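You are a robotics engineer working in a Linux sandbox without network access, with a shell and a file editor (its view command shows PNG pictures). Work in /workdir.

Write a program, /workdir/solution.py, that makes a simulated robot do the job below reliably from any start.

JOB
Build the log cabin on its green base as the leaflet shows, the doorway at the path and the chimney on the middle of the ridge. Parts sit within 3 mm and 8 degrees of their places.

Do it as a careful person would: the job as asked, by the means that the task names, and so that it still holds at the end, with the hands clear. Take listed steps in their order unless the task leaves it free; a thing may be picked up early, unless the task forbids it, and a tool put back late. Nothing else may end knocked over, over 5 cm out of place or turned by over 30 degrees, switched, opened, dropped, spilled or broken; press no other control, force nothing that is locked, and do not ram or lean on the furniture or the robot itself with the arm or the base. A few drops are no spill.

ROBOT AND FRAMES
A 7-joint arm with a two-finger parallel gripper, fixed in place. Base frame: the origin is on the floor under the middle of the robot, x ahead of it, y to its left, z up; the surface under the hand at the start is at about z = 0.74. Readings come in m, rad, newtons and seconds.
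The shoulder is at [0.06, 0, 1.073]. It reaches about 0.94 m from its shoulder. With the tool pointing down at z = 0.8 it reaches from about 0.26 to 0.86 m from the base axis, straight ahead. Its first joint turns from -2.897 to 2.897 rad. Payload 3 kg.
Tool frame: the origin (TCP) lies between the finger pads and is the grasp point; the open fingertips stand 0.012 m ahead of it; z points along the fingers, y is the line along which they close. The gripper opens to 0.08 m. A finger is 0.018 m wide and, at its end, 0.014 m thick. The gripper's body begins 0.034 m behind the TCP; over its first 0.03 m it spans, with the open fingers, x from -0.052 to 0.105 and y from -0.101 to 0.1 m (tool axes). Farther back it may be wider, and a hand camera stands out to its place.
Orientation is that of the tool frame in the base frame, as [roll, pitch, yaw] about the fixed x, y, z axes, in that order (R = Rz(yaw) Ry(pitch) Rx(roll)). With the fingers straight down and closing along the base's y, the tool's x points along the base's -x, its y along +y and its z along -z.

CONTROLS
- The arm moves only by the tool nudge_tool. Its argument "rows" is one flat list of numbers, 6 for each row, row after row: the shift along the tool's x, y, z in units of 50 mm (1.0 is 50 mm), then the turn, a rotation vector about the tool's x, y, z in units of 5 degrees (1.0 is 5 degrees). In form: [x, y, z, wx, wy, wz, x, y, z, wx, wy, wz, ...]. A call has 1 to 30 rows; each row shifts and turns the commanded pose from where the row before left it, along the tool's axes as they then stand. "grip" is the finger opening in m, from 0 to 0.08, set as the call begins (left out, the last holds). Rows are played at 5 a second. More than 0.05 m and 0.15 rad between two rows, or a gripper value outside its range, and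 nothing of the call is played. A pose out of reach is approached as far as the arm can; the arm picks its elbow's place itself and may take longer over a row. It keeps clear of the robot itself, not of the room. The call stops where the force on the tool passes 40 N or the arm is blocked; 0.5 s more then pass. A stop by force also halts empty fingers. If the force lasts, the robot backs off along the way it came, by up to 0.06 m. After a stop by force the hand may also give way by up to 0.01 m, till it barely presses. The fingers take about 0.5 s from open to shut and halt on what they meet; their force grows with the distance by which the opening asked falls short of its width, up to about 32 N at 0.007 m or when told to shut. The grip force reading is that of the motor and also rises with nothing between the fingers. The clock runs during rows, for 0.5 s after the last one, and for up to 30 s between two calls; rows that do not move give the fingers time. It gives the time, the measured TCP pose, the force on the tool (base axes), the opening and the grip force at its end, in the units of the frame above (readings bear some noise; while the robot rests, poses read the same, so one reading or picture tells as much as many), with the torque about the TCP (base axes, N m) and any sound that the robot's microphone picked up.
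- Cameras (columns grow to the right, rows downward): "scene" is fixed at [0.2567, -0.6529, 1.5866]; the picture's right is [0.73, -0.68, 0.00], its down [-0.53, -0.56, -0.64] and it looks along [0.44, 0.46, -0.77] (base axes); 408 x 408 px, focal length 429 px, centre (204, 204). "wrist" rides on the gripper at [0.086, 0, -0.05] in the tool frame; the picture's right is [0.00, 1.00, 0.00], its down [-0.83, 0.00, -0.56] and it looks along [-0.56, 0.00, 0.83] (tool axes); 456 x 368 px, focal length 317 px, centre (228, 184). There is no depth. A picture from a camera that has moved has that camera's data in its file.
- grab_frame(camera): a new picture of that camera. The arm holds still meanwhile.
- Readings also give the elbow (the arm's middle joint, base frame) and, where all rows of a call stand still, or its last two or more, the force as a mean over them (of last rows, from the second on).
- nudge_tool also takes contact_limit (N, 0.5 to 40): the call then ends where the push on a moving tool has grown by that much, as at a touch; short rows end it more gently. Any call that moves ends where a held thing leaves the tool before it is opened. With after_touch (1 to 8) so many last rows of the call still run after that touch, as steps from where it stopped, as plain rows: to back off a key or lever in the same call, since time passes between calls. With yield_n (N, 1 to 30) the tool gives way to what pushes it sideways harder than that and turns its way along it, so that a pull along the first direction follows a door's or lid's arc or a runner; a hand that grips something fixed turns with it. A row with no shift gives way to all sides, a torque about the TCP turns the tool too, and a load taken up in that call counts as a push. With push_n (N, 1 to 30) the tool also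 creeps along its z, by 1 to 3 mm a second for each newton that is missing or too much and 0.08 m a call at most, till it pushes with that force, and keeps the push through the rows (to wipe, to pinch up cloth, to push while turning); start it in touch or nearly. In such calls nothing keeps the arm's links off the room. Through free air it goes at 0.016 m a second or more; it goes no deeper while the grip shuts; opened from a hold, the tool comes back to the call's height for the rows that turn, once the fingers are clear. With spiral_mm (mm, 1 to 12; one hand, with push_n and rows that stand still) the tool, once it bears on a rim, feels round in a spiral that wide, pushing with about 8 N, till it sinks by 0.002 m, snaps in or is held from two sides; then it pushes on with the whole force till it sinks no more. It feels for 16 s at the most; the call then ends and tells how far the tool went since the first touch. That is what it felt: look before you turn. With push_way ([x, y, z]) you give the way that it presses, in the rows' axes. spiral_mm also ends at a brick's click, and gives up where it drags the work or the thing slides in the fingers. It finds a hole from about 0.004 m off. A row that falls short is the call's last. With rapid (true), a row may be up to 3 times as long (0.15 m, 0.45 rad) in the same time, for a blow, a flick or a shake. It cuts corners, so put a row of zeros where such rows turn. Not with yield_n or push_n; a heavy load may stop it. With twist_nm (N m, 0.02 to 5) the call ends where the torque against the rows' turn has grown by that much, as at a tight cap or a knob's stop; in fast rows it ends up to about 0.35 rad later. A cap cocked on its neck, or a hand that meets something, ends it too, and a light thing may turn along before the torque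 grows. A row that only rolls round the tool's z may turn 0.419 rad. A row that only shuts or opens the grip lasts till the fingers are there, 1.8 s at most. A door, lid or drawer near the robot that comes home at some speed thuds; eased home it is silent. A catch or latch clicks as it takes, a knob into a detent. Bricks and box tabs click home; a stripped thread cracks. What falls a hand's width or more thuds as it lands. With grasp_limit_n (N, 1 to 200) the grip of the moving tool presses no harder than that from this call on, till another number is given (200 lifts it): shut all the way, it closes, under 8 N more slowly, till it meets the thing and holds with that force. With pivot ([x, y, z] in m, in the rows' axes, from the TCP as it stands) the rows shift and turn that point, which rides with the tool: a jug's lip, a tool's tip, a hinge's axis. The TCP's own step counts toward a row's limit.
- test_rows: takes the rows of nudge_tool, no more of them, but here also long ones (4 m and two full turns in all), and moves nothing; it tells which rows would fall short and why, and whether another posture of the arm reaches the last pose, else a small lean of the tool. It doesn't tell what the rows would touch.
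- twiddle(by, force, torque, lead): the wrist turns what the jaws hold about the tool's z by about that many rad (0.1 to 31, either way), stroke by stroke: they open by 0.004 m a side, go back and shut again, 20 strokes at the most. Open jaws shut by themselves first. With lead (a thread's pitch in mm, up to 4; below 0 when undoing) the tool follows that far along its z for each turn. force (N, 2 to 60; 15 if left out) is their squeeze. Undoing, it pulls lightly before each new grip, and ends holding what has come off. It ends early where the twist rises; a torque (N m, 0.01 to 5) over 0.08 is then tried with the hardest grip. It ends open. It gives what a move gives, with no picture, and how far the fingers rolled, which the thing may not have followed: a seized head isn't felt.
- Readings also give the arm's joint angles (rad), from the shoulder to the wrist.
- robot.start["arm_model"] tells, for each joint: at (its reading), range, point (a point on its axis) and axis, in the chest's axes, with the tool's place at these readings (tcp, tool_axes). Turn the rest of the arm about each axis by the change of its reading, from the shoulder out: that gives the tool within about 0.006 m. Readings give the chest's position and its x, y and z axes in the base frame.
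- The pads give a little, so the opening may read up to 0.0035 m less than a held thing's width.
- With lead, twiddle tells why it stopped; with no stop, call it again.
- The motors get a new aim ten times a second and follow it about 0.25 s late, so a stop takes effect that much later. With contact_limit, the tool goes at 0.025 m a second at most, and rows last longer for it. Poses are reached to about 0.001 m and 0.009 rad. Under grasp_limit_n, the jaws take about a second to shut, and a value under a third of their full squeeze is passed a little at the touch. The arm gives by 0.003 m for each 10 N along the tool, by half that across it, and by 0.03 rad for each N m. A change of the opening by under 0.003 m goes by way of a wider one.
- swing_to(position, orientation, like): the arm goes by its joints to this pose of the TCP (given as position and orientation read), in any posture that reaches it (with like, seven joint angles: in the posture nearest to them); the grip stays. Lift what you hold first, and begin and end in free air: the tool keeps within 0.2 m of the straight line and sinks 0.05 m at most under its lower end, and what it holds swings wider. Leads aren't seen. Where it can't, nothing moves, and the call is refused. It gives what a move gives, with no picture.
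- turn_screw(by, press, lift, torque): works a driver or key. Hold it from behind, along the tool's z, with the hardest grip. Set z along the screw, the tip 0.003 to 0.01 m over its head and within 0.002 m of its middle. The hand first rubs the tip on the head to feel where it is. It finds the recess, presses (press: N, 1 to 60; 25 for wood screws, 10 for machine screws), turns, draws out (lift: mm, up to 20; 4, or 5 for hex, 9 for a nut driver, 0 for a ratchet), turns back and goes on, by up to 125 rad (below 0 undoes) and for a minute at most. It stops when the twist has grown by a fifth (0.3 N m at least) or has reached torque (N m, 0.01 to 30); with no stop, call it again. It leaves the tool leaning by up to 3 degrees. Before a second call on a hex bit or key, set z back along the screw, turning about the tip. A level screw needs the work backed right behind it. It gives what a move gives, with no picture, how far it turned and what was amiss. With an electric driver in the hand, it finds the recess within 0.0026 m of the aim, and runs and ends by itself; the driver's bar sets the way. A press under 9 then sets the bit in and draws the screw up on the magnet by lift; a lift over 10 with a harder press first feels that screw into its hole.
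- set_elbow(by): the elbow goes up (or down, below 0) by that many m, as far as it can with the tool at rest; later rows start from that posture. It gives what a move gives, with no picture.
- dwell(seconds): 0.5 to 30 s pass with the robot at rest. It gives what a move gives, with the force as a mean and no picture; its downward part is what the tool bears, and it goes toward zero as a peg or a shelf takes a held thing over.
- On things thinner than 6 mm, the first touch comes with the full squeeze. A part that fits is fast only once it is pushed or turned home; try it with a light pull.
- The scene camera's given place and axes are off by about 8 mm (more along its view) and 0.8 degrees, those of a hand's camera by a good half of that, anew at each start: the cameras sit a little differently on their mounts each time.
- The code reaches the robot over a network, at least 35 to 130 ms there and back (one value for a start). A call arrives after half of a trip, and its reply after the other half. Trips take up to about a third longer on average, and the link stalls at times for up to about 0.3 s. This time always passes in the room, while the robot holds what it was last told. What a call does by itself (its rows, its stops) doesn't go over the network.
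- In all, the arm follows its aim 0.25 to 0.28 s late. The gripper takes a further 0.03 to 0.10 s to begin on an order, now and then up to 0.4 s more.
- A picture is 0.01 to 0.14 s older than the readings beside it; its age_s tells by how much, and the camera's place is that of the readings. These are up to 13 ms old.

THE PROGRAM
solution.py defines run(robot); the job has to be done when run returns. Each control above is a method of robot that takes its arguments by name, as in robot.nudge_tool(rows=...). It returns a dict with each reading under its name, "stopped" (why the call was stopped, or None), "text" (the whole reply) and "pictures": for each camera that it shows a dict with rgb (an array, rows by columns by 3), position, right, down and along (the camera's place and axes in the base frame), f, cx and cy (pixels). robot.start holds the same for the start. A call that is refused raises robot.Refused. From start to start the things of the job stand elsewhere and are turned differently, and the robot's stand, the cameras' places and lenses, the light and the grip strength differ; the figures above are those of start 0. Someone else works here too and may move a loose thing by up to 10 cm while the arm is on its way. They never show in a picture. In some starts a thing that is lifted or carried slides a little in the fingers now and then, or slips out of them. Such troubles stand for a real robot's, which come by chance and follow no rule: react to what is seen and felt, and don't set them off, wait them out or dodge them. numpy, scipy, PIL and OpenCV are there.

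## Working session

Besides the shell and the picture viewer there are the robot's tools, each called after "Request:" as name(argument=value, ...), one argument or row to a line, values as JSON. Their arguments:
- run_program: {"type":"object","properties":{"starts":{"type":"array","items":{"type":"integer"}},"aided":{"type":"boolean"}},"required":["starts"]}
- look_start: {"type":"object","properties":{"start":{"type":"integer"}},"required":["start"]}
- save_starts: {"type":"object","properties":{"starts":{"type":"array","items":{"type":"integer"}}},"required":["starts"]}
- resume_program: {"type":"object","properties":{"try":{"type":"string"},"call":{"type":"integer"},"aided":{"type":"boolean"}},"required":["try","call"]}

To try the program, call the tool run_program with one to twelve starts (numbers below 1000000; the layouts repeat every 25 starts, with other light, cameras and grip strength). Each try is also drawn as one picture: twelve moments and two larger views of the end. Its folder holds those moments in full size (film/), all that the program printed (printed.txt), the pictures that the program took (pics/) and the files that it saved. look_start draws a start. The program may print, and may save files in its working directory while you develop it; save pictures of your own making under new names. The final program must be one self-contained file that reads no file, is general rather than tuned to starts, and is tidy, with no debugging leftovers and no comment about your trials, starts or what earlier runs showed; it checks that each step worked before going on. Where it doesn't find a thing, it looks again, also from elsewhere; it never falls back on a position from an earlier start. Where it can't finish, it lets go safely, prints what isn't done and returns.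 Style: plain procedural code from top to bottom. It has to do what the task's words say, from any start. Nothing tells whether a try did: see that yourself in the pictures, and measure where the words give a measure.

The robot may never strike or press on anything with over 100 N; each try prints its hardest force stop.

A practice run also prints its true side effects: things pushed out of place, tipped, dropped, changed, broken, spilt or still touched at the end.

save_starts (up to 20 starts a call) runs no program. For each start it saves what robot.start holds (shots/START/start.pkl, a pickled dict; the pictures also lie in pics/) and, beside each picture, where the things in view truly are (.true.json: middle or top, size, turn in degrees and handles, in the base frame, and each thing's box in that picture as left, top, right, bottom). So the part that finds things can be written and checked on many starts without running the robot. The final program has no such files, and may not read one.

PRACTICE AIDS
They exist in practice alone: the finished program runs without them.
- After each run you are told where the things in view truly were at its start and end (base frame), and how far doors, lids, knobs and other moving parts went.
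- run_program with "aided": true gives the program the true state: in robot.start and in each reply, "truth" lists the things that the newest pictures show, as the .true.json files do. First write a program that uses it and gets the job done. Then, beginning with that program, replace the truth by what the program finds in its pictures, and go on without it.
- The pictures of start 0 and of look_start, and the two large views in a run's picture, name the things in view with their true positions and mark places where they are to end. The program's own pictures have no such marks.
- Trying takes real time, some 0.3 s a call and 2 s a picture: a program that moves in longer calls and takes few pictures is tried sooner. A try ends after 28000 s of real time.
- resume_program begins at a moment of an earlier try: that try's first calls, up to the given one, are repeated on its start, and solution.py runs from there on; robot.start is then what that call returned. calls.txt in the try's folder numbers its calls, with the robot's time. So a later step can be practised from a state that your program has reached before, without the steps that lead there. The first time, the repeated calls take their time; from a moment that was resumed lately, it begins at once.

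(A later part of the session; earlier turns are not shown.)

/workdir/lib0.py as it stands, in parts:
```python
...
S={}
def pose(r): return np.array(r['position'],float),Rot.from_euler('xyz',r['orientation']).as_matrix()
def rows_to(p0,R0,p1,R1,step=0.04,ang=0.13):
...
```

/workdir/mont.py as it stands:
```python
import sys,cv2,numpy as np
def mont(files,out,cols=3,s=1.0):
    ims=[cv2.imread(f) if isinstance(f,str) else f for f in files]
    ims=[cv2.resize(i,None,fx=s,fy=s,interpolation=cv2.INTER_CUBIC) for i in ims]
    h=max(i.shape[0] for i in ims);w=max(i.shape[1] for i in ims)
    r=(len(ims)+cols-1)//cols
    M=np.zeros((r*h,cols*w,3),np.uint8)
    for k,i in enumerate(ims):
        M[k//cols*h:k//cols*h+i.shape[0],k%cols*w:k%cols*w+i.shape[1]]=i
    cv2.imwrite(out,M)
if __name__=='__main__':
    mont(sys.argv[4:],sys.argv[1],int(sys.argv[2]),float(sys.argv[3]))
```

Request:
run_program(
  starts=[2,3],
)

```text
start 2: the program ran to its end; ended at 130 s after 92 calls; force stops 0; side effects: none; picture: runs/006_start2/film.png
truly, at the start (base frame, m): cabin base middle [0.627, 0.016, 0.757], turned -88.0 degrees; side wall log middle [0.427, 0.357, 0.755], turned -176.0 degrees; side wall log middle [0.553, 0.315, 0.759], turned -93.0 degrees; side wall log middle [0.597, 0.313, 0.759], turned -93.0 degrees; side wall log middle [0.642, 0.311, 0.759], turned -93.0 degrees; side wall log middle [0.687, 0.308, 0.759], turned -93.0 degrees; side wall log middle [0.732, 0.306, 0.759], turned -93.0 degrees; door log middle [0.458, 0.142, 0.747], turned -59.0 degrees; end wall log middle [0.508, -0.179, 0.759], turned -90.0 degrees; door log middle [0.57, 0.156, 0.759], turned -120.0 degrees; end wall log middle [0.553, -0.179, 0.759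], turned -90.0 degrees; door log middle [0.66, 0.141, 0.759], turned 16.0 degrees; end wall log middle [0.603, -0.157, 0.759], turned 102.0 degrees; door log middle [0.716, 0.178, 0.759], turned 122.0 degrees; end wall log middle [0.643, -0.179, 0.759], turned -90.0 degrees; cabin gable middle [0.789, -0.183, 0.759], turned -98.0 degrees
truly, at the end (base frame, m): cabin base middle [0.627, 0.016, 0.757], turned -88.0 degrees; side wall log middle [0.427, 0.357, 0.755], turned -176.0 degrees; side wall log middle [0.553, 0.315, 0.759], turned -93.0 degrees; side wall log middle [0.597, 0.313, 0.759], turned -93.0 degrees; side wall log middle [0.642, 0.311, 0.759], turned -93.0 degrees; side wall log middle [0.687, 0.308, 0.759], turned -93.0 degrees; side wall log middle [0.732, 0.306, 0.759], turned -93.0 degrees; door log middle [0.458, 0.142, 0.747], turned -59.0 degrees; end wall log middle [0.508, -0.179, 0.759], turned -90.0 degrees; door log middle [0.57, 0.156, 0.759], turned -120.0 degrees; end wall log middle [0.553, -0.179, 0.759], turned -90.0 degrees; door log middle [0.66, 0.141, 0.759], turned 16.0 degrees; end wall log middle [0.603, -0.157, 0.759], turned 102.0 degrees; door log middle [0.716, 0.178, 0.759], turned 122.0 degrees; end wall log middle [0.643, -0.179, 0.759], turned -90.0 degrees; roof panel middle [0.333, -0.168, 0.751], turned -122.0 degrees
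v00s [0.429 0.332 0.843] [ 0.7  0.4 -0.6] [ 0.21 -0.13 -0.03] None
v01s [0.544 0.315 0.851] [ 0.2 -1.  -0.8] [-0.03  0.    0.22] None
v02d [0.474 0.152 0.786] [-0.1  0.8 -2.1] [ 0.14 -0.08  0.02] None
v03d [0.468 0.126 0.786] [-1.5  0.7 -1.1] [0.08 0.26 0.02] None
v04g [ 0.778 -0.181  0.833] [-0.5  0.6 -1.1] [ 0.2  -0.06 -0.19] None
v05g [ 0.777 -0.205  0.847] [ 0.3  0.  -1.4] [ 0.16 -0.13  0.02] None
v06r [ 0.344 -0.165  0.869] [-2.4 -0.4 -1.6] [ 0.13 -0.18 -0.21] None
v07r [ 0.31  -0.229  0.789] [-0.4  1.6 -0.9] [-0.05  0.12 -0.05] None
v08r [ 0.312 -0.241  0.793] [-1.3  1.  -0.2] [ 0.01  0.03 -0.07] None
v09r [ 0.298 -0.233  0.793] [-0.2  0.8 -2.1] [-0.   -0.08 -0.14] None
v10r [ 0.382 -0.189  0.853] [ 1.1 -0.4 -1.6] [ 0.12  0.02 -0.1 ] None
v11r [ 0.407 -0.093  0.797] [-0.7 -0.7 -1.8] [ 0.07 -0.04 -0.09] None
v12r [ 0.398 -0.097  0.794] [-1.6 -1.  -1.8] [ 0.1   0.06 -0.06] None
v13c [ 0.5   -0.428  0.794] [-1.7  0.  -2.9] [-0.08  0.22  0.04] None
v14c [ 0.494 -0.442  0.794] [-0.6  0.2 -1.8] [ 0.13  0.02 -0.13] None
v15c [ 0.48  -0.448  0.794] [-0.1 -1.2 -1.8] [ 0.11  0.07 -0.16] None
v16c [ 0.467 -0.441  0.794] [-0.8 -0.8 -1. ] [-0.08  0.12 -0.04] None
v17c [ 0.507 -0.428  0.824] [-0.9 -2.  -2.7] [0.09 0.17 0.  ] None

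start 3: the program ran to its end; ended at 170 s after 128 calls; force stops 0; side effects: none; picture: runs/006_start3/film.png
truly, at the start (base frame, m): cabin base middle [0.688, -0.037, 0.757], turned -84.0 degrees; side wall log middle [0.488, 0.258, 0.756], turned 174.0 degrees; side wall log middle [0.6, 0.275, 0.759], turned -92.0 degrees; side wall log middle [0.645, 0.274, 0.759], turned -92.0 degrees; side wall log middle [0.69, 0.273, 0.759], turned -92.0 degrees; side wall log middle [0.735, 0.272, 0.759], turned -92.0 degrees; side wall log middle [0.78, 0.27, 0.759], turned -92.0 degrees; door log middle [0.48, 0.146, 0.75], turned 78.0 degrees; end wall log middle [0.558, -0.229, 0.759], turned -90.0 degrees; door log middle [0.603, 0.119, 0.759], turned -141.0 degrees; end wall log middle [0.602, -0.25, 0.759], turned 96.0 degrees; door log middle [0.695, 0.129, 0.759], turned -92.0 degrees; end wall log middle [0.648, -0.229, 0.759], turned -90.0 degrees; door log middle [0.757, 0.127, 0.759], turned -92.0 degrees; end wall log middle [0.693, -0.229, 0.759], turned -90.0 degrees; cabin gable middle [0.466, -0.186, 0.762], turned -68.0 degrees
truly, at the end (base frame, m): cabin base middle [0.688, -0.037, 0.757], turned -84.0 degrees; side wall log middle [0.488, 0.258, 0.756], turned 174.0 degrees; side wall log middle [0.6, 0.275, 0.759], turned -92.0 degrees; side wall log middle [0.645, 0.274, 0.759], turned -92.0 degrees; side wall log middle [0.69, 0.273, 0.759], turned -92.0 degrees; side wall log middle [0.735, 0.272, 0.759], turned -92.0 degrees; side wall log middle [0.78, 0.27, 0.759], turned -92.0 degrees; door log middle [0.48, 0.146, 0.75], turned 78.0 degrees; end wall log middle [0.558, -0.229, 0.759], turned -90.0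 degrees; door log middle [0.603, 0.119, 0.759], turned -141.0 degrees; end wall log middle [0.602, -0.25, 0.759], turned 96.0 degrees; door log middle [0.695, 0.129, 0.759], turned -92.0 degrees; end wall log middle [0.648, -0.229, 0.759], turned -90.0 degrees; door log middle [0.757, 0.127, 0.759], turned -92.0 degrees; end wall log middle [0.693, -0.229, 0.759], turned -90.0 degrees; roof panel middle [0.765, -0.37, 0.758], turned 177.0 degrees
v00g [ 0.445 -0.194  0.811] [-0.6  0.8  0. ] [-0.23 -0.09  0.  ] None
v01g [ 0.468 -0.185  0.834] [ 0.1 -0.  -0.4] [-0.03 -0.01  0.04] None
v02g [ 0.494 -0.175  0.846] [ 0.1  1.1 -0.6] [-0.05  0.21 -0.15] None
v03g [ 0.478 -0.215  0.837] [-0.4  0.3  0.9] [-0.14  0.04  0.02] None
v04g [ 0.474 -0.128  0.79 ] [ 0.7 -0.9 -0.6] [0.03 0.13 0.15] None
v05g [ 0.473 -0.154  0.787] [-0.6  0.4  0.9] [0.17 0.12 0.04] None
v06c [ 0.483 -0.304  0.801] [ 0.4 -1.   0.1] [-0.02  0.16  0.08] None
v07c [ 0.481 -0.311  0.801] [ 0.4 -1.1 -0.7] [ 0.06 -0.04  0.05] None
v08c [ 0.475 -0.291  0.801] [-1.9  0.2 -0.2] [ 0.04  0.28 -0.02] None
v09c [ 0.465 -0.289  0.801] [-1.6 -0.2  1.1] [0.   0.03 0.09] None
v10c [ 0.494 -0.295  0.829] [-0.6  1.3  0.5] [-0.12  0.07  0.06] None
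v11e [ 0.55  -0.229  0.814] [ 0.7 -0.9 -0.7] [0.13 0.02 0.15] None
v12e [ 0.585 -0.229  0.828] [ 0.7  0.4 -0.9] [-0.03 -0.   -0.08] None
v13d [0.499 0.142 0.789] [-0.4 -1.2  1.8] [-0.04  0.18 -0.06] None
v14d [0.497 0.156 0.789] [0.7 0.6 0.1] [-0.07  0.08  0.1 ] None
v15d [0.484 0.165 0.789] [0.5 0.7 0.3] [ 0.42 -0.01 -0.28] None
v16d [0.509 0.14  0.783] [ 1.6  0.8 -0.4] [ 0.09 -0.02 -0.18] None
v17d [0.512 0.139 0.8  ] [ 1.   1.4 -0.9] [-0.06  0.13 -0.03] None
v18b [ 0.646 -0.037  0.922] [-0.3  3.  -0.5] [0.09 0.11 0.09] None
v19b [ 0.7   -0.091  0.922] [ 0.7  0.3 -1.1] [-0.11  0.21 -0.13] None
v20b [0.7   0.017 0.922] [0.9 0.6 0.3] [-0.   -0.09 -0.1 ] None
v21b [ 0.645 -0.044  0.929] [ 1.   0.5 -0.4] [ 0.09  0.01 -0.3 ] None
v22b [ 0.649 -0.039  0.809] [ 0.4 -0.3 -1.9] [ 0.01  0.21 -0.1 ] None
v23b [ 0.643 -0.063  0.806] [-0.3  1.8 -2.1] [ 0.03  0.19 -0.14] None
v24b [ 0.663 -0.038  0.82 ] [-0.2  1.1 -1.1] [-0.05  0.19 -0.  ] None
```

```bash
cd /workdir; cat > dv.py <<'E'
import pickle,glob,cv2,numpy as np
from mont import mont
def LD(run,k):
    f=glob.glob(f'runs/{run}/v{k:02d}*.pkl')[0]
    r,p=pickle.load(open(f,'rb'));return r,p['pictures']['wrist']
def bright(rgb,g=0.6): return (255*(rgb[:,:,::-1]/255.)**g).astype(np.uint8)
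E
python3 - <<'E'
from dv import *
mont([bright(LD('006_start3',k)[1]['rgb'][::-1,::-1]) for k in (0,1,2,3,4,5,6,7,8,9,10,11,13,14,15,16,17,22,23,24)],'tmp/a.png',4,1.1)
mont([bright(LD('006_start2',k)[1]['rgb'][::-1,::-1]) for k in range(2,18)],'tmp/b.png',4,1.1)
E
```

```text
(no output)
```

View /workdir/tmp/a.png

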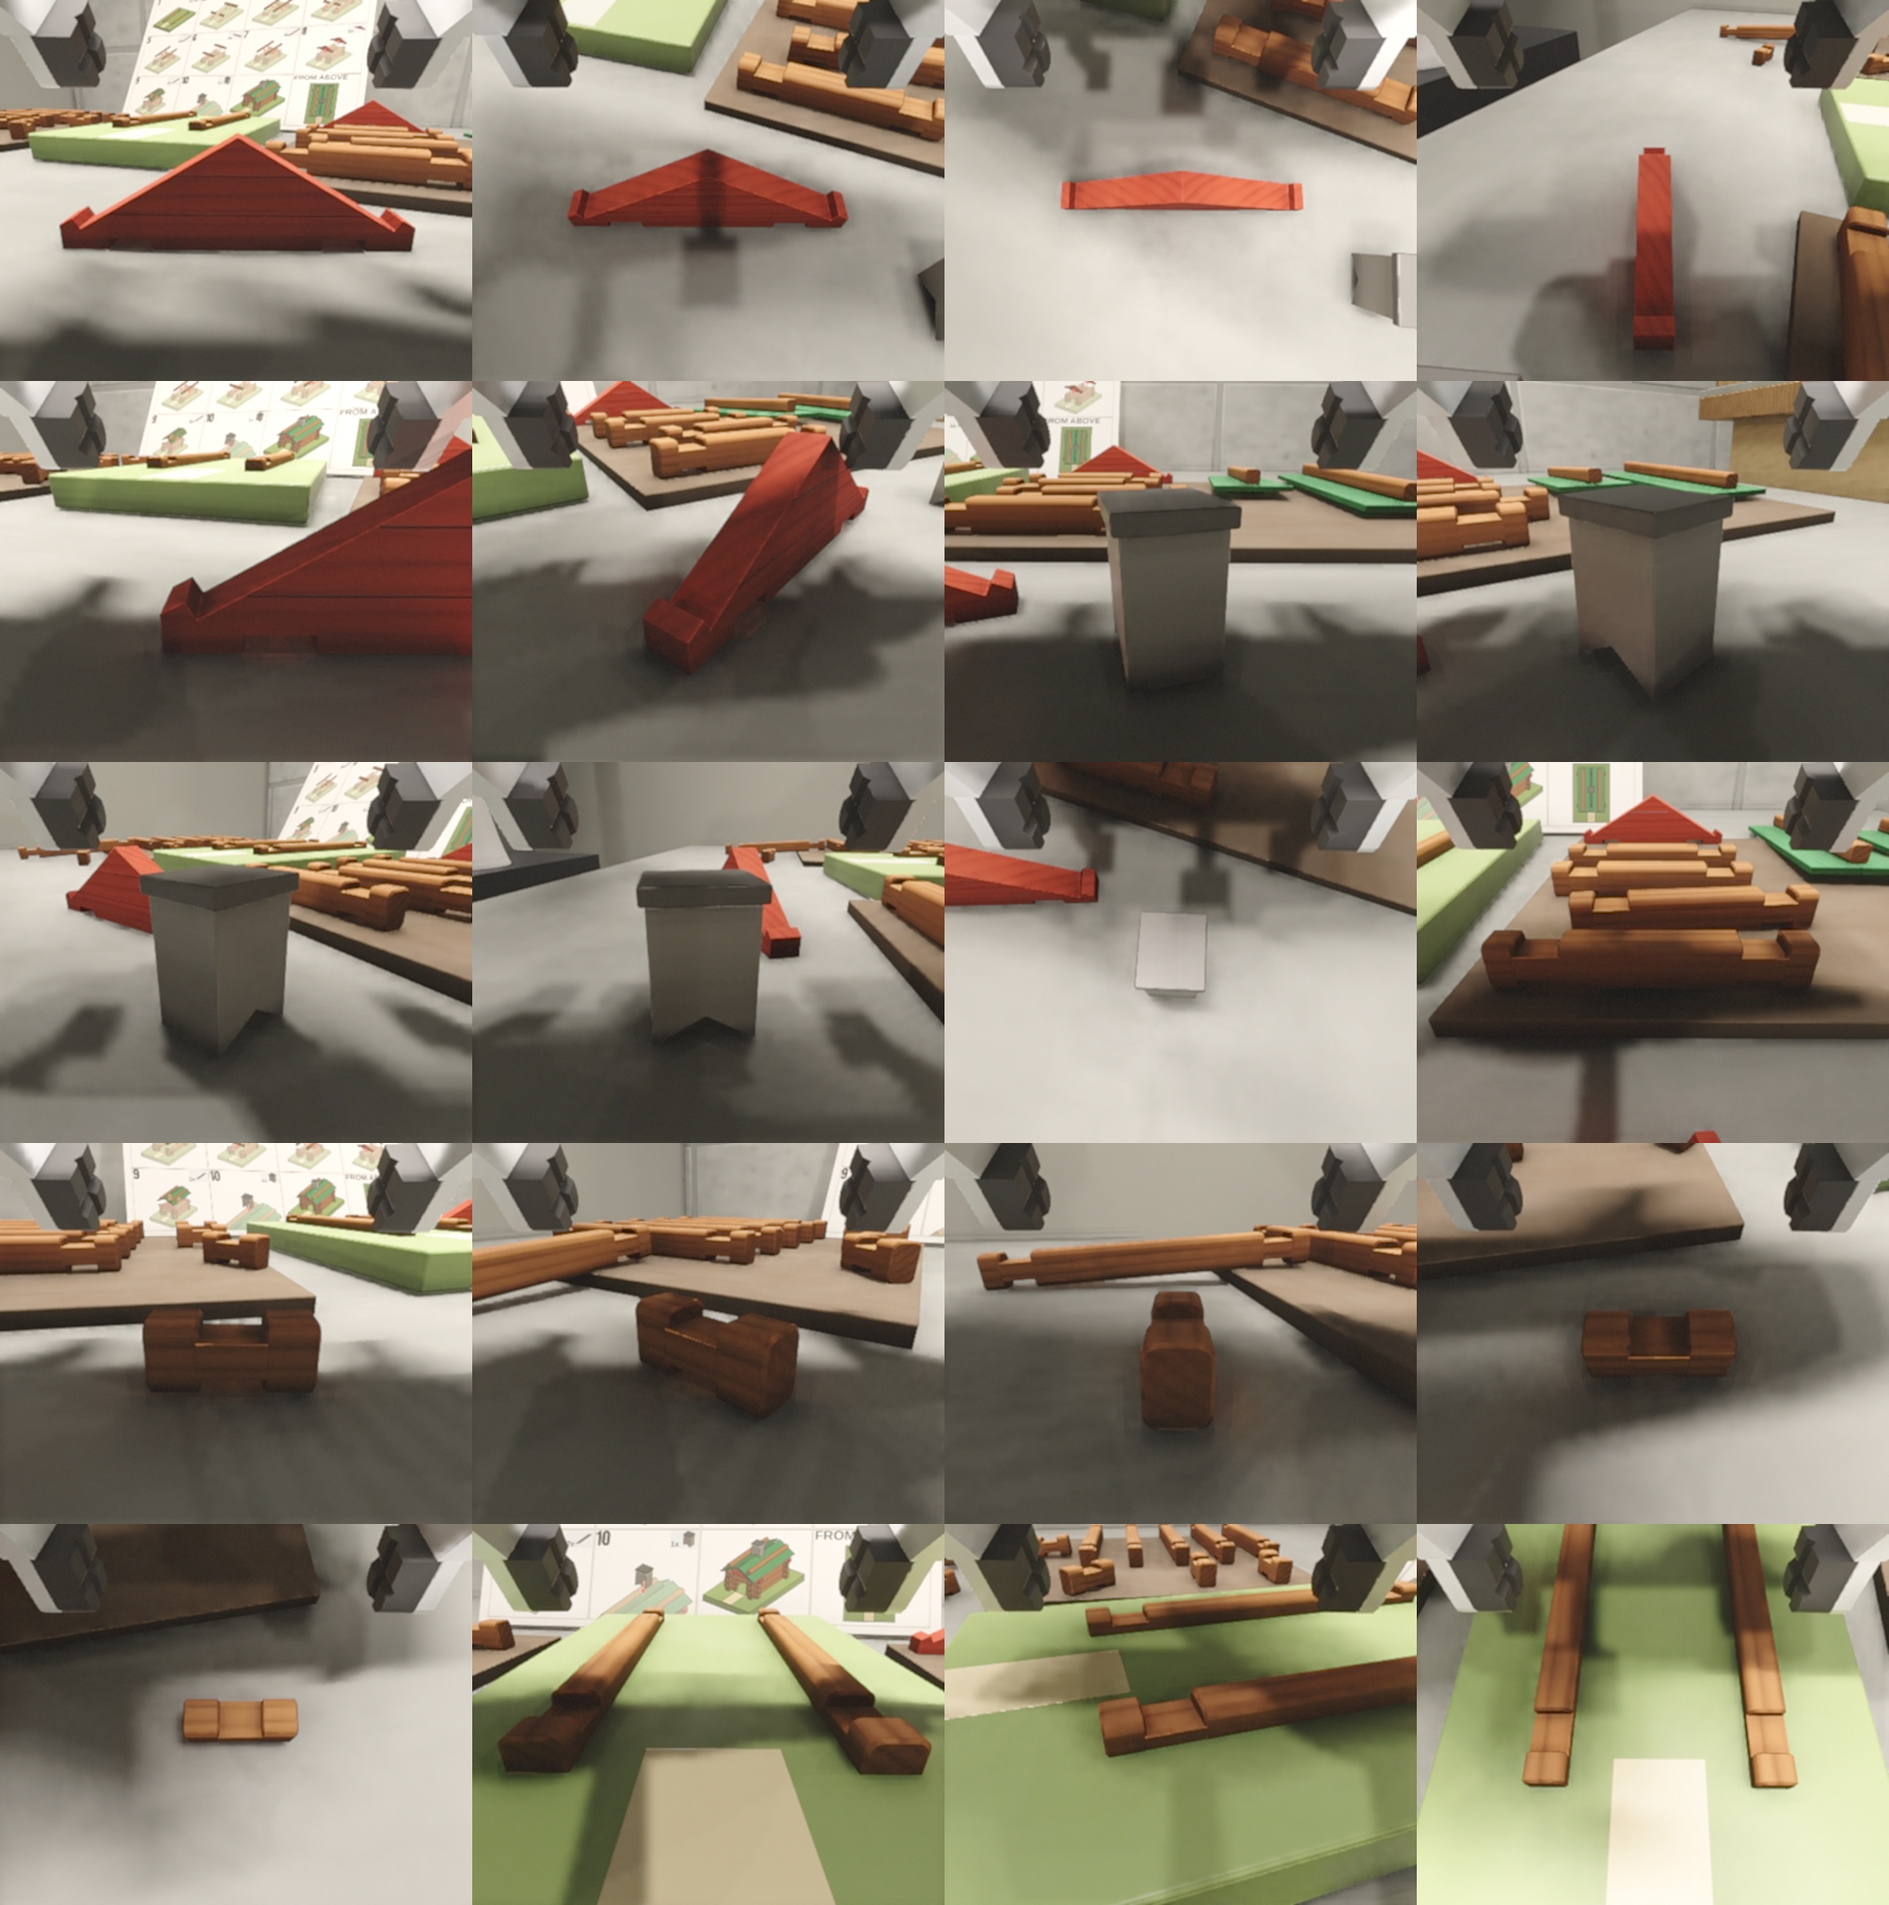

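View /workdir/tmp/b.png

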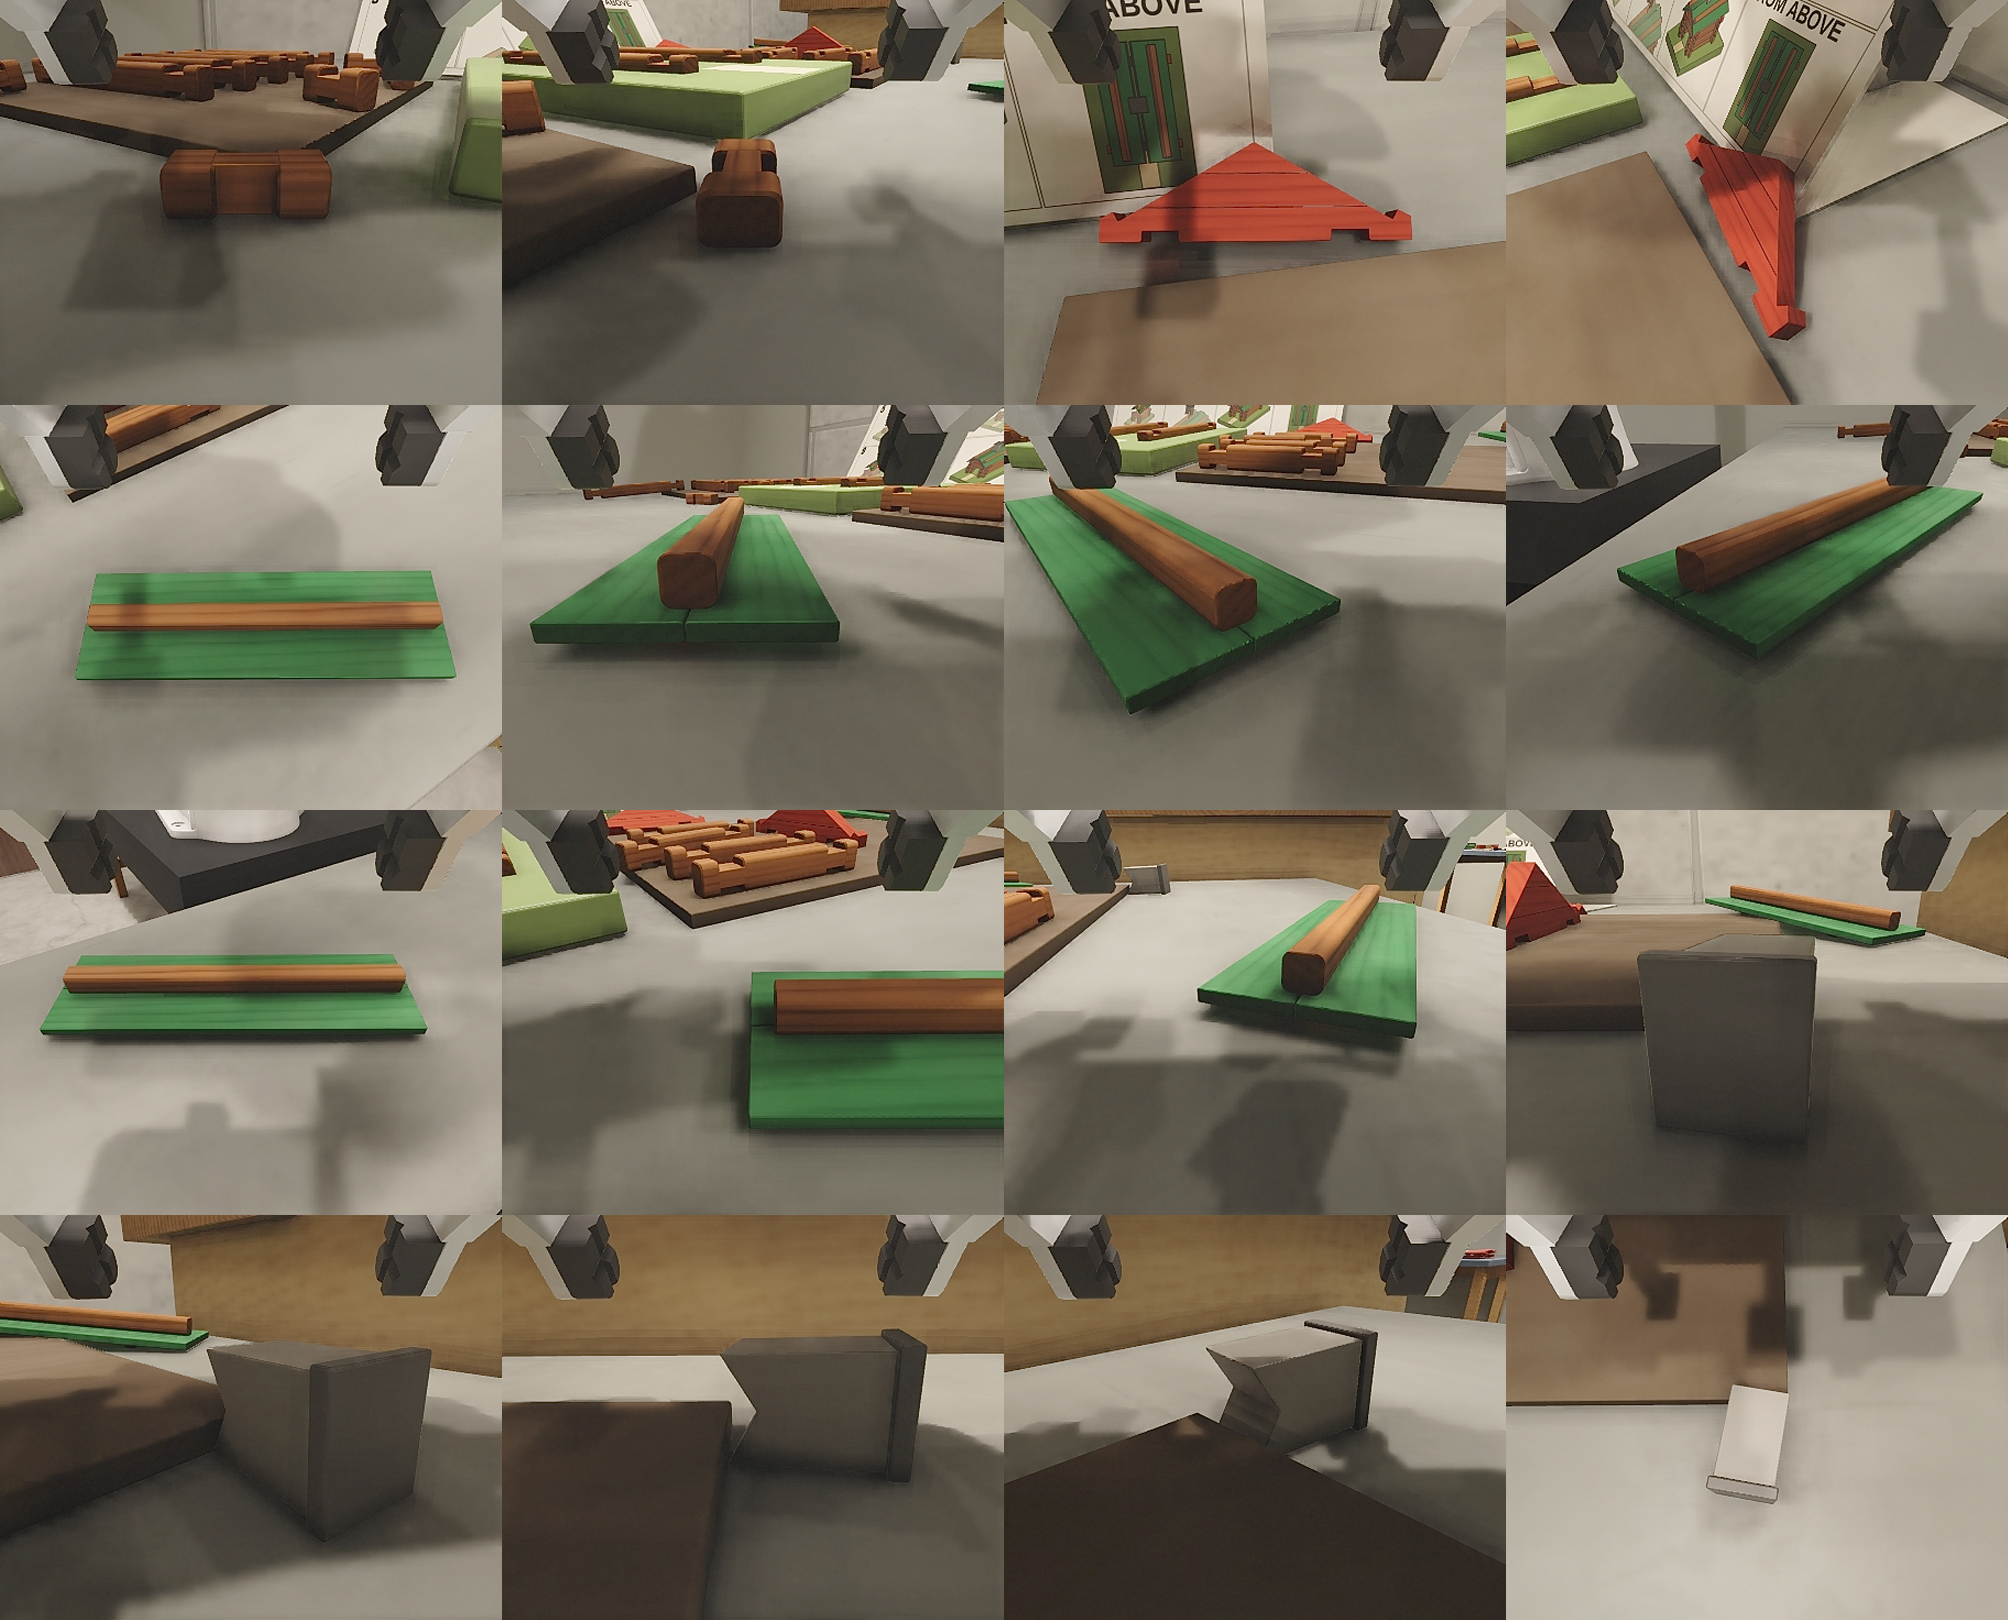

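```bash
cd /workdir; cat > geo.py <<'E'
"""offline shape + camera fitting"""
import numpy as np, cv2
from scipy.spatial.transform import Rotation as Rot
from scipy.optimize import least_squares
from dv import *
def prism(poly,axis,lo,hi):
    poly=np.array(poly,float)
    if cv2.contourArea(poly.astype(np.float32),True)<0: poly=poly[::-1]
    def lift(p,h): return np.insert(p,axis,h,axis=-1)
    d=np.roll(poly,-1,0)-poly
    n=lift(np.c_[d[:,1],-d[:,0]]/np.linalg.norm(d,axis=1)[:,None],0)
    A,B=lift(poly,lo)/1000,lift(poly,hi)/1000
    e=np.eye(3)[axis]
    planes=np.vstack([np.c_[n,(n*A).sum(1)],np.r_[-e,-lo/1000],np.r_[e,hi/1000]])
    E=[];k=len(poly)
    for i in range(k):
        j=(i+1)%k
        E+=[(A[i],B[i],n[i-1],n[i]),(A[i],A[j],n[i],-e),(B[i],B[j],n[i],e)]
    return planes,np.array(E)
def rrect(hw,z0,z1,r,low=True,k=4):
    P=[]
    for q,(sx,z) in enumerate([(1,z1-r),(-1,z1-r),(-1,z0+r),(1,z0+r)]):
        if q>=2 and not low: P.append((sx*hw,z0));continue
        for a in np.linspace(0,np.pi/2,k)+q*np.pi/2: P.append((sx*(hw-r)+r*np.cos(a),z+r*np.sin(a)))
    return P
def box(x0,x1,y0,y1,z0,z1): return prism([(y0,z0),(y1,z0),(y1,z1),(y0,z1)],0,x0,x1)
def log(L,notches,q,dx=0,dy=0,dz=0,half=False):
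    cuts=[-L]+[c+s*q['nw'] for c in notches for s in(-1,1)]+[L]
    sec=np.array(rrect(q['hw'],0 if half else -q['hh'],q['hh'],q['r'],not half))+[dy,dz]
    return [prism(sec,0,a+dx,b+dx) if i%2==0 else box(a+dx,b+dx,dy-q['ww'],dy+q['ww'],dz-(0 if half else q['web']),dz+q['web']) for i,(a,b) in enumerate(zip(cuts,cuts[1:]))]
def shape(kind,q):
    if kind=='d': return log(q['Ld'],[0],q)
    if kind=='e': return log(q['Le'],[-q['ne'],q['ne']],q)
    if kind=='s': return log(q['Ls'],[-q['ns'],q['ns']],q)
    if kind=='b':
        return [box(q['bx0'],q['bx1'],-q['bw'],q['bw'],-q['bh'],0),box(q['px0'],q['px1'],-q['pw'],q['pw'],-1,0.2)]+log(q['Ls'],[-q['ns'],q['ns']],q,0,q['sy'],q['sz'],True)+log(q['Ls'],[-q['ns'],q['ns']],q,0,-q['sy'],q['sz'],True)
    if kind=='g':
        h=lambda x:q['ga']-q['gs']*abs(x); a,b=q['gn']-q['gnw'],q['gn']+q['gnw'];t=q['gt']
        P=[prism([(-a,0),(a,0),(a,h(a)),(0,h(0)),(-a,h(a))],1,-t,t)]
        for s in(-1,1):
            for poly in([(a,q['gd']),(b,q['gd']),(b,h(b)),(a,h(a))],[(b,0),(q['gl'],0),(q['gl'],h(q['gl'])),(b,h(b))],[(q['gl'],0),(q['gL'],0),(q['gL'],q['gz2']),(q['gx1'],q['gz1']),(q['gl'],h(q['gl']))]):
                P.append(prism(np.array(poly)*[s,1],1,-t,t))
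        return P
    if kind=='r':
        return [box(-q['rL'],q['rL'],-q['rw'],q['rw'],0,q['rt']),prism(np.array(rrect(q['pw2'],q['rt'],q['ph'],q['pr']))+[q['py'],0],0,-q['pL'],q['pL'])]
    if kind=='c':
        return [box(-q['kx'],q['kx'],-q['ky'],q['ky'],q['ch'],q['cH'])]+[prism([(0,q['cv']),(s*q['cy'],0),(s*q['cy'],q['ch']),(0,q['ch'])],0,-q['cx'],q['cx']) for s in(-1,1)]
Q=dict(nw=8,hw=7,ww=7,hh=9.5,r=3.5,web=4.75,Ld=21,Le=59,ne=41,Ls=90,ns=72,bx0=-155,bx1=115,bw=85,bh=24,px0=-155,px1=-80,pw=16,sy=41,sz=0,
 ga=43,gs=.577,gn=41,gnw=8,gt=7,gd=4.75,gl=59,gL=66,gz2=10,gx1=61,gz1=14,rL=102,rw=32.5,rt=4,pw2=6.5,ph=17,pr=3,py=0,pL=95,kx=13,ky=15.5,ch=38,cH=42,cv=7,cy=13.5,cx=11)
def samples(pieces,counts=None,step=0.002):
    E=np.vstack([e for _,e in pieces]);own=np.concatenate([[i]*len(e) for i,(_,e) in enumerate(pieces)])
    ln=np.linalg.norm(E[:,1]-E[:,0],axis=1)
    if counts is None: counts=np.maximum(1,np.round(ln/step)).astype(int)
    idx=np.repeat(np.arange(len(E)),counts);f=np.concatenate([(np.arange(c)+.5)/c for c in counts])
    P=E[idx,0]+(E[idx,1]-E[idx,0])*f[:,None]
    return P,((E[:,1]-E[:,0])/ln[:,None])[idx],E[idx,2],E[idx,3],own[idx],counts
def hits(pieces,c,P):
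    D=P-c;best=np.full(len(P),np.inf)
    for pl,_ in pieces:
        den=D@pl[:,:3].T;num=pl[:,3]-pl[:,:3]@c
        t=num/np.where(np.abs(den)<1e-12,1e-12,den)
        tin=np.where(den<0,t,-np.inf).max(1);tout=np.where(den>=0,t,np.inf).min(1)
        best=np.where((tin<tout)&(tin>0),np.minimum(best,tin),best)
    return best
def campose(v,m):
    R=np.c_[v['right'],v['down'],v['along']];U,_,Vt=np.linalg.svd(R);R=U@Vt
    return v['position']+R@m[:3]/1000,R@Rot.from_rotvec(np.radians(m[3:6])).as_matrix()
def proj(v,m,W):
    c,R=campose(v,m);X=(W-c)@R;x=X[:,:2]/X[:,2:]
    x=x*(1+m[7]/100*(x*x).sum(1))[:,None]
    return x*(v['f']+m[6])+[v['cx']-.5+m[8],v['cy']-.5+m[9]]
def opose(o): return o[:3]/1000,Rot.from_euler('xyz',o[3:],degrees=True).as_matrix()
def match(v,m,pieces,o,rng,inner=True):
    P,T,n1,n2,own,counts=samples(pieces);t,R=opose(o);c,Rc=campose(v,m);cl=R.T@(c-t)
    f1=((cl-P)*n1).sum(1)>0;f2=((cl-P)*n2).sum(1)>0
    ok=(f1!=f2)|(f1&f2&((n1*n2).sum(1)<0.6)&inner)
    for i,(pl,_) in enumerate(pieces): ok&=~(((P@pl[:,:3].T-pl[:,3]).max(1)<2e-4)&(own!=i))
    ok&=hits(pieces,cl,P+(n1+n2)*1e-4)>0.995
    W=P@R.T+t;ok&=((W-c)@Rc[:,2])>0.02
    u=proj(v,m,W);d=proj(v,m,W+T@R.T*1e-4)-u;L=np.linalg.norm(d,axis=1);n=np.c_[d[:,1],-d[:,0]]/L[:,None]
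    ok&=(u[:,0]>4)&(u[:,0]<451)&(u[:,1]>4)&(u[:,1]<363)&~((u[:,1]>275)&((u[:,0]<125)|(u[:,0]>345)))
    i=np.nonzero(ok)[0];u=u[i];n=n[i]
    if not len(i): return i,u,n,counts,np.zeros(0)
    s=np.arange(-rng-1,rng+1.01,0.25);G=(u[:,None]+n[:,None]*s[None,:,None]).astype(np.float32)
    im=cv2.GaussianBlur(v['rgb'].astype(np.float32),(0,0),0.6)
    pr=sum(cv2.remap(im,G[...,0]+np.float32(k)*n[:,1:2].astype(np.float32),G[...,1]-np.float32(k)*n[:,:1].astype(np.float32),cv2.INTER_CUBIC) for k in(-1,0,1))/3
    g=np.linalg.norm(pr[:,6:]-pr[:,:-6],axis=2);s=s[3:-3]
    pk=(g[:,1:-1]>=g[:,:-2])&(g[:,1:-1]>g[:,2:])
    k=np.argmax(pk*g[:,1:-1]*np.exp(-.5*(s[1:-1]/rng*1.2)**2),1)+1;a=np.arange(len(k))
    off=s[k]+0.25*0.5*(g[a,k-1]-g[a,k+1])/np.minimum(g[a,k-1]-2*g[a,k]+g[a,k+1],-1e-6)
    good=(g[a,k]>5)&pk[a,k-1]
    return i[good],(u+n*off[:,None])[good],n[good],counts,np.minimum(1,g[a,k]/25)[good]*np.where(f1!=f2,1,.4)[i[good]]
def solve(objs,m,q,free,rngs,mfree=range(6),verbose=True):
    mfree=list(mfree)
    for rng in rngs:
        M=[[match(v,m,shape(o['kind'],q),o['pose'],rng) for v in o['views']] for o in objs]
        def unpack(x):
            mm=m.copy();mm[mfree]=x[:len(mfree)];k=len(mfree)
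            qq=dict(q);qq.update(zip(free,x[k:k+len(free)]));k+=len(free)
            return mm,qq,x[k:].reshape(-1,6)
        x0=np.r_[m[mfree],[q[k] for k in free],np.concatenate([o['pose'] for o in objs])]
        cache={}
        def res(x,split=False):
            mm,qq,PO=unpack(x);out=[]
            for j,(o,po,Ms) in enumerate(zip(objs,PO,M)):
                key=(j,tuple(qq.values()))
                if key not in cache: cache[key]=samples(shape(o['kind'],qq),Ms[0][3])[0]
                t,R=opose(po);W=cache[key]@R.T+t
                for v,(i,u,n,_,w) in zip(o['views'],Ms): out.append(((proj(v,mm,W[i])-u)*n).sum(1)*(1 if split else w))
            return out if split else np.concatenate(out+[(x-x0)*0.05])
        r=least_squares(res,x0,loss='cauchy',f_scale=max(0.3,rng/6),max_nfev=12,diff_step=None)
        m,q,PO=unpack(r.x)
        for o,p in zip(objs,PO):o['pose']=p
    if verbose: print('med res',[ (len(a),round(float(np.median(np.abs(a))),2)) for a in res(r.x,True)])
    return m,q
def draw(v,m,kind,o,q,s=2):
    im=cv2.resize(bright(v['rgb']),None,fx=s,fy=s,interpolation=cv2.INTER_CUBIC)
    pcs=shape(kind,q);P,T,n1,n2,own,_=samples(pcs);t,R=opose(o);c,Rc=campose(v,m);cl=R.T@(c-t)
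    f1=((cl-P)*n1).sum(1)>0;f2=((cl-P)*n2).sum(1)>0
    ok=((f1!=f2)|(f1&f2&((n1*n2).sum(1)<0.6)))&(hits(pcs,cl,P+(n1+n2)*1e-4)>0.995)
    for u in proj(v,m,P[ok]@R.T+t): cv2.circle(im,tuple(np.clip(np.round(((u+.5)*s-.5)*8),-1e5,1e5).astype(int)),6,(255,255,0),-1,cv2.LINE_AA,3)
    return im[::-1,::-1].copy()
E
cat > g1.py <<'E'
from geo import *
np.set_printoptions(precision=2,suppress=True,linewidth=160)
V=lambda ks:[LD('006_start3',k)[1] for k in ks]
b=dict(kind='b',pose=np.array([708,-35,764,0,0,6.]),views=V([18,19,20,21]))
m=np.zeros(10);q=dict(Q)
m,q=solve([b],m,q,['bx0','bx1','px0','px1'],[14,10,8,5,3,2])
print(m,b['pose'],{k:round(q[k],2) for k in q if q[k]!=Q[k]})
b['views']=V([18,19,20,21,22,23,24])
g=dict(kind='g',pose=np.array([466,-186,740,0,0,-68.]),views=V([0,1,2,3,4,5]))
d=dict(kind='d',pose=np.array([480,146,749.5,0,0,78.]),views=V([13,14,15,16,17]))
e=dict(kind='e',pose=np.array([558,-229,758.5,0,0,-90.]),views=V([11,12]))
m,q=solve([b,g,d,e],m,q,['bx0','bx1','px0','px1','pw','sy','gs','gl'],[8,5,3])
print(m,[o['pose'] for o in(b,g,d,e)],{k:round(q[k],2) for k in q if q[k]!=Q[k]})
fr=[k for k in Q][:31]
m,q=solve([b,g,d,e],m,q,fr,[4,3,2,2],range(10))
print(m,[o['pose'] for o in(b,g,d,e)],{k:round(float(q[k]),2) for k in q if q[k]!=Q[k]})
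pickle.dump((m,q,[b,g,d,e]),open('tmp/g1.pkl','wb'))
mont([draw(o['views'][k],m,o['kind'],o['pose'],q) for o,k in[(b,1),(b,5),(g,4),(d,0)]],'tmp/a.png',2,0.8)
E
time python3 g1.py
```

```text
med res [(717, 0.27), (1032, 0.34), (1019, 0.41), (592, 0.49)]
[ 0.68  6.59 -5.92  0.71 -0.12 -0.25  0.    0.    0.    0.  ] [702.78 -35.19 769.88  -0.02  -0.08   5.62] {'bx0': np.float64(-150.42), 'bx1': np.float64(120.4), 'px0': np.float64(-150.0), 'px1': np.float64(-79.63)}
med res [(736, 0.38), (1032, 0.42), (1018, 0.36), (596, 0.6), (559, 0.49), (392, 0.38), (327, 0.49), (248, 0.47), (273, 0.35), (280, 0.36), (115, 0.67), (94, 0.94), (173, 0.85), (71, 1.08), (52, 0.94), (64, 1.15), (61, 1.14), (105, 1.06), (92, 0.74), (201, 0.41)]
[-0.01  2.04  0.2   0.46  0.   -0.3   0.    0.    0.    0.  ] [array([702.83, -35.22, 764.4 ,   0.01,  -0.12,   5.72]), array([ 466.58, -185.53,  739.72,   -0.08,   -0.34,  -68.3 ]), array([478.94, 145.78, 748.25,   5.57,   1.14,  80.11]), array([ 558.13, -228.6 ,  754.24,   -4.69,   -0.52,  -90.09])] {'bx0': np.float64(-149.52), 'bx1': np.float64(119.41), 'px0': np.float64(-148.97), 'px1': np.float64(-79.51), 'pw': np.float64(17.14), 'sy': np.float64(40.6), 'gs': np.float64(0.59), 'gl': np.float64(58.85)}
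med res [(755, 0.25), (1035, 0.22), (1035, 0.25), (603, 0.23), (567, 0.28), (394, 0.25), (332, 0.28), (269, 0.33), (274, 0.29), (283, 0.2), (127, 0.22), (96, 0.46), (179, 0.28), (93, 0.69), (76, 0.74), (83, 0.24), (80, 0.54), (111, 0.56), (90, 0.37), (212, 0.13)]
[-0.04  2.62  1.42  0.79 -0.04 -0.26  0.    0.18 -0.31 -1.47] [array([702.84, -35.24, 764.36,   0.03,  -0.01,   5.68]), array([ 466.98, -185.45,  740.47,    0.4 ,   -0.13,  -68.27]), array([479.65, 145.82, 749.79,   0.38,   0.12,  78.31]), array([ 558.58, -228.57,  754.09,   -0.38,   -0.61,  -90.11])] {'nw': 8.36, 'hw': 7.19, 'ww': 7.22, 'hh': 9.35, 'r': 2.72, 'web': 4.5, 'Ld': 20.56, 'Le': 59.5, 'ne': 40.97, 'Ls': 89.57, 'ns': 71.14, 'bx0': -148.63, 'bx1': 119.0, 'bw': 84.05, 'bh': 24.17, 'px0': -148.24, 'px1': -79.02, 'pw': 17.07, 'sy': 40.09, 'sz': 0.03, 'ga': 42.58, 'gs': 0.59, 'gn': 40.38, 'gnw': 8.34, 'gt': 7.14, 'gd': 4.66, 'gl': 58.54, 'gL': 65.93, 'gz2': 9.54, 'gx1': 60.52, 'gz1': 12.6}
real	0m23.682s
user	0m31.440s
sys	0m0.439s
```

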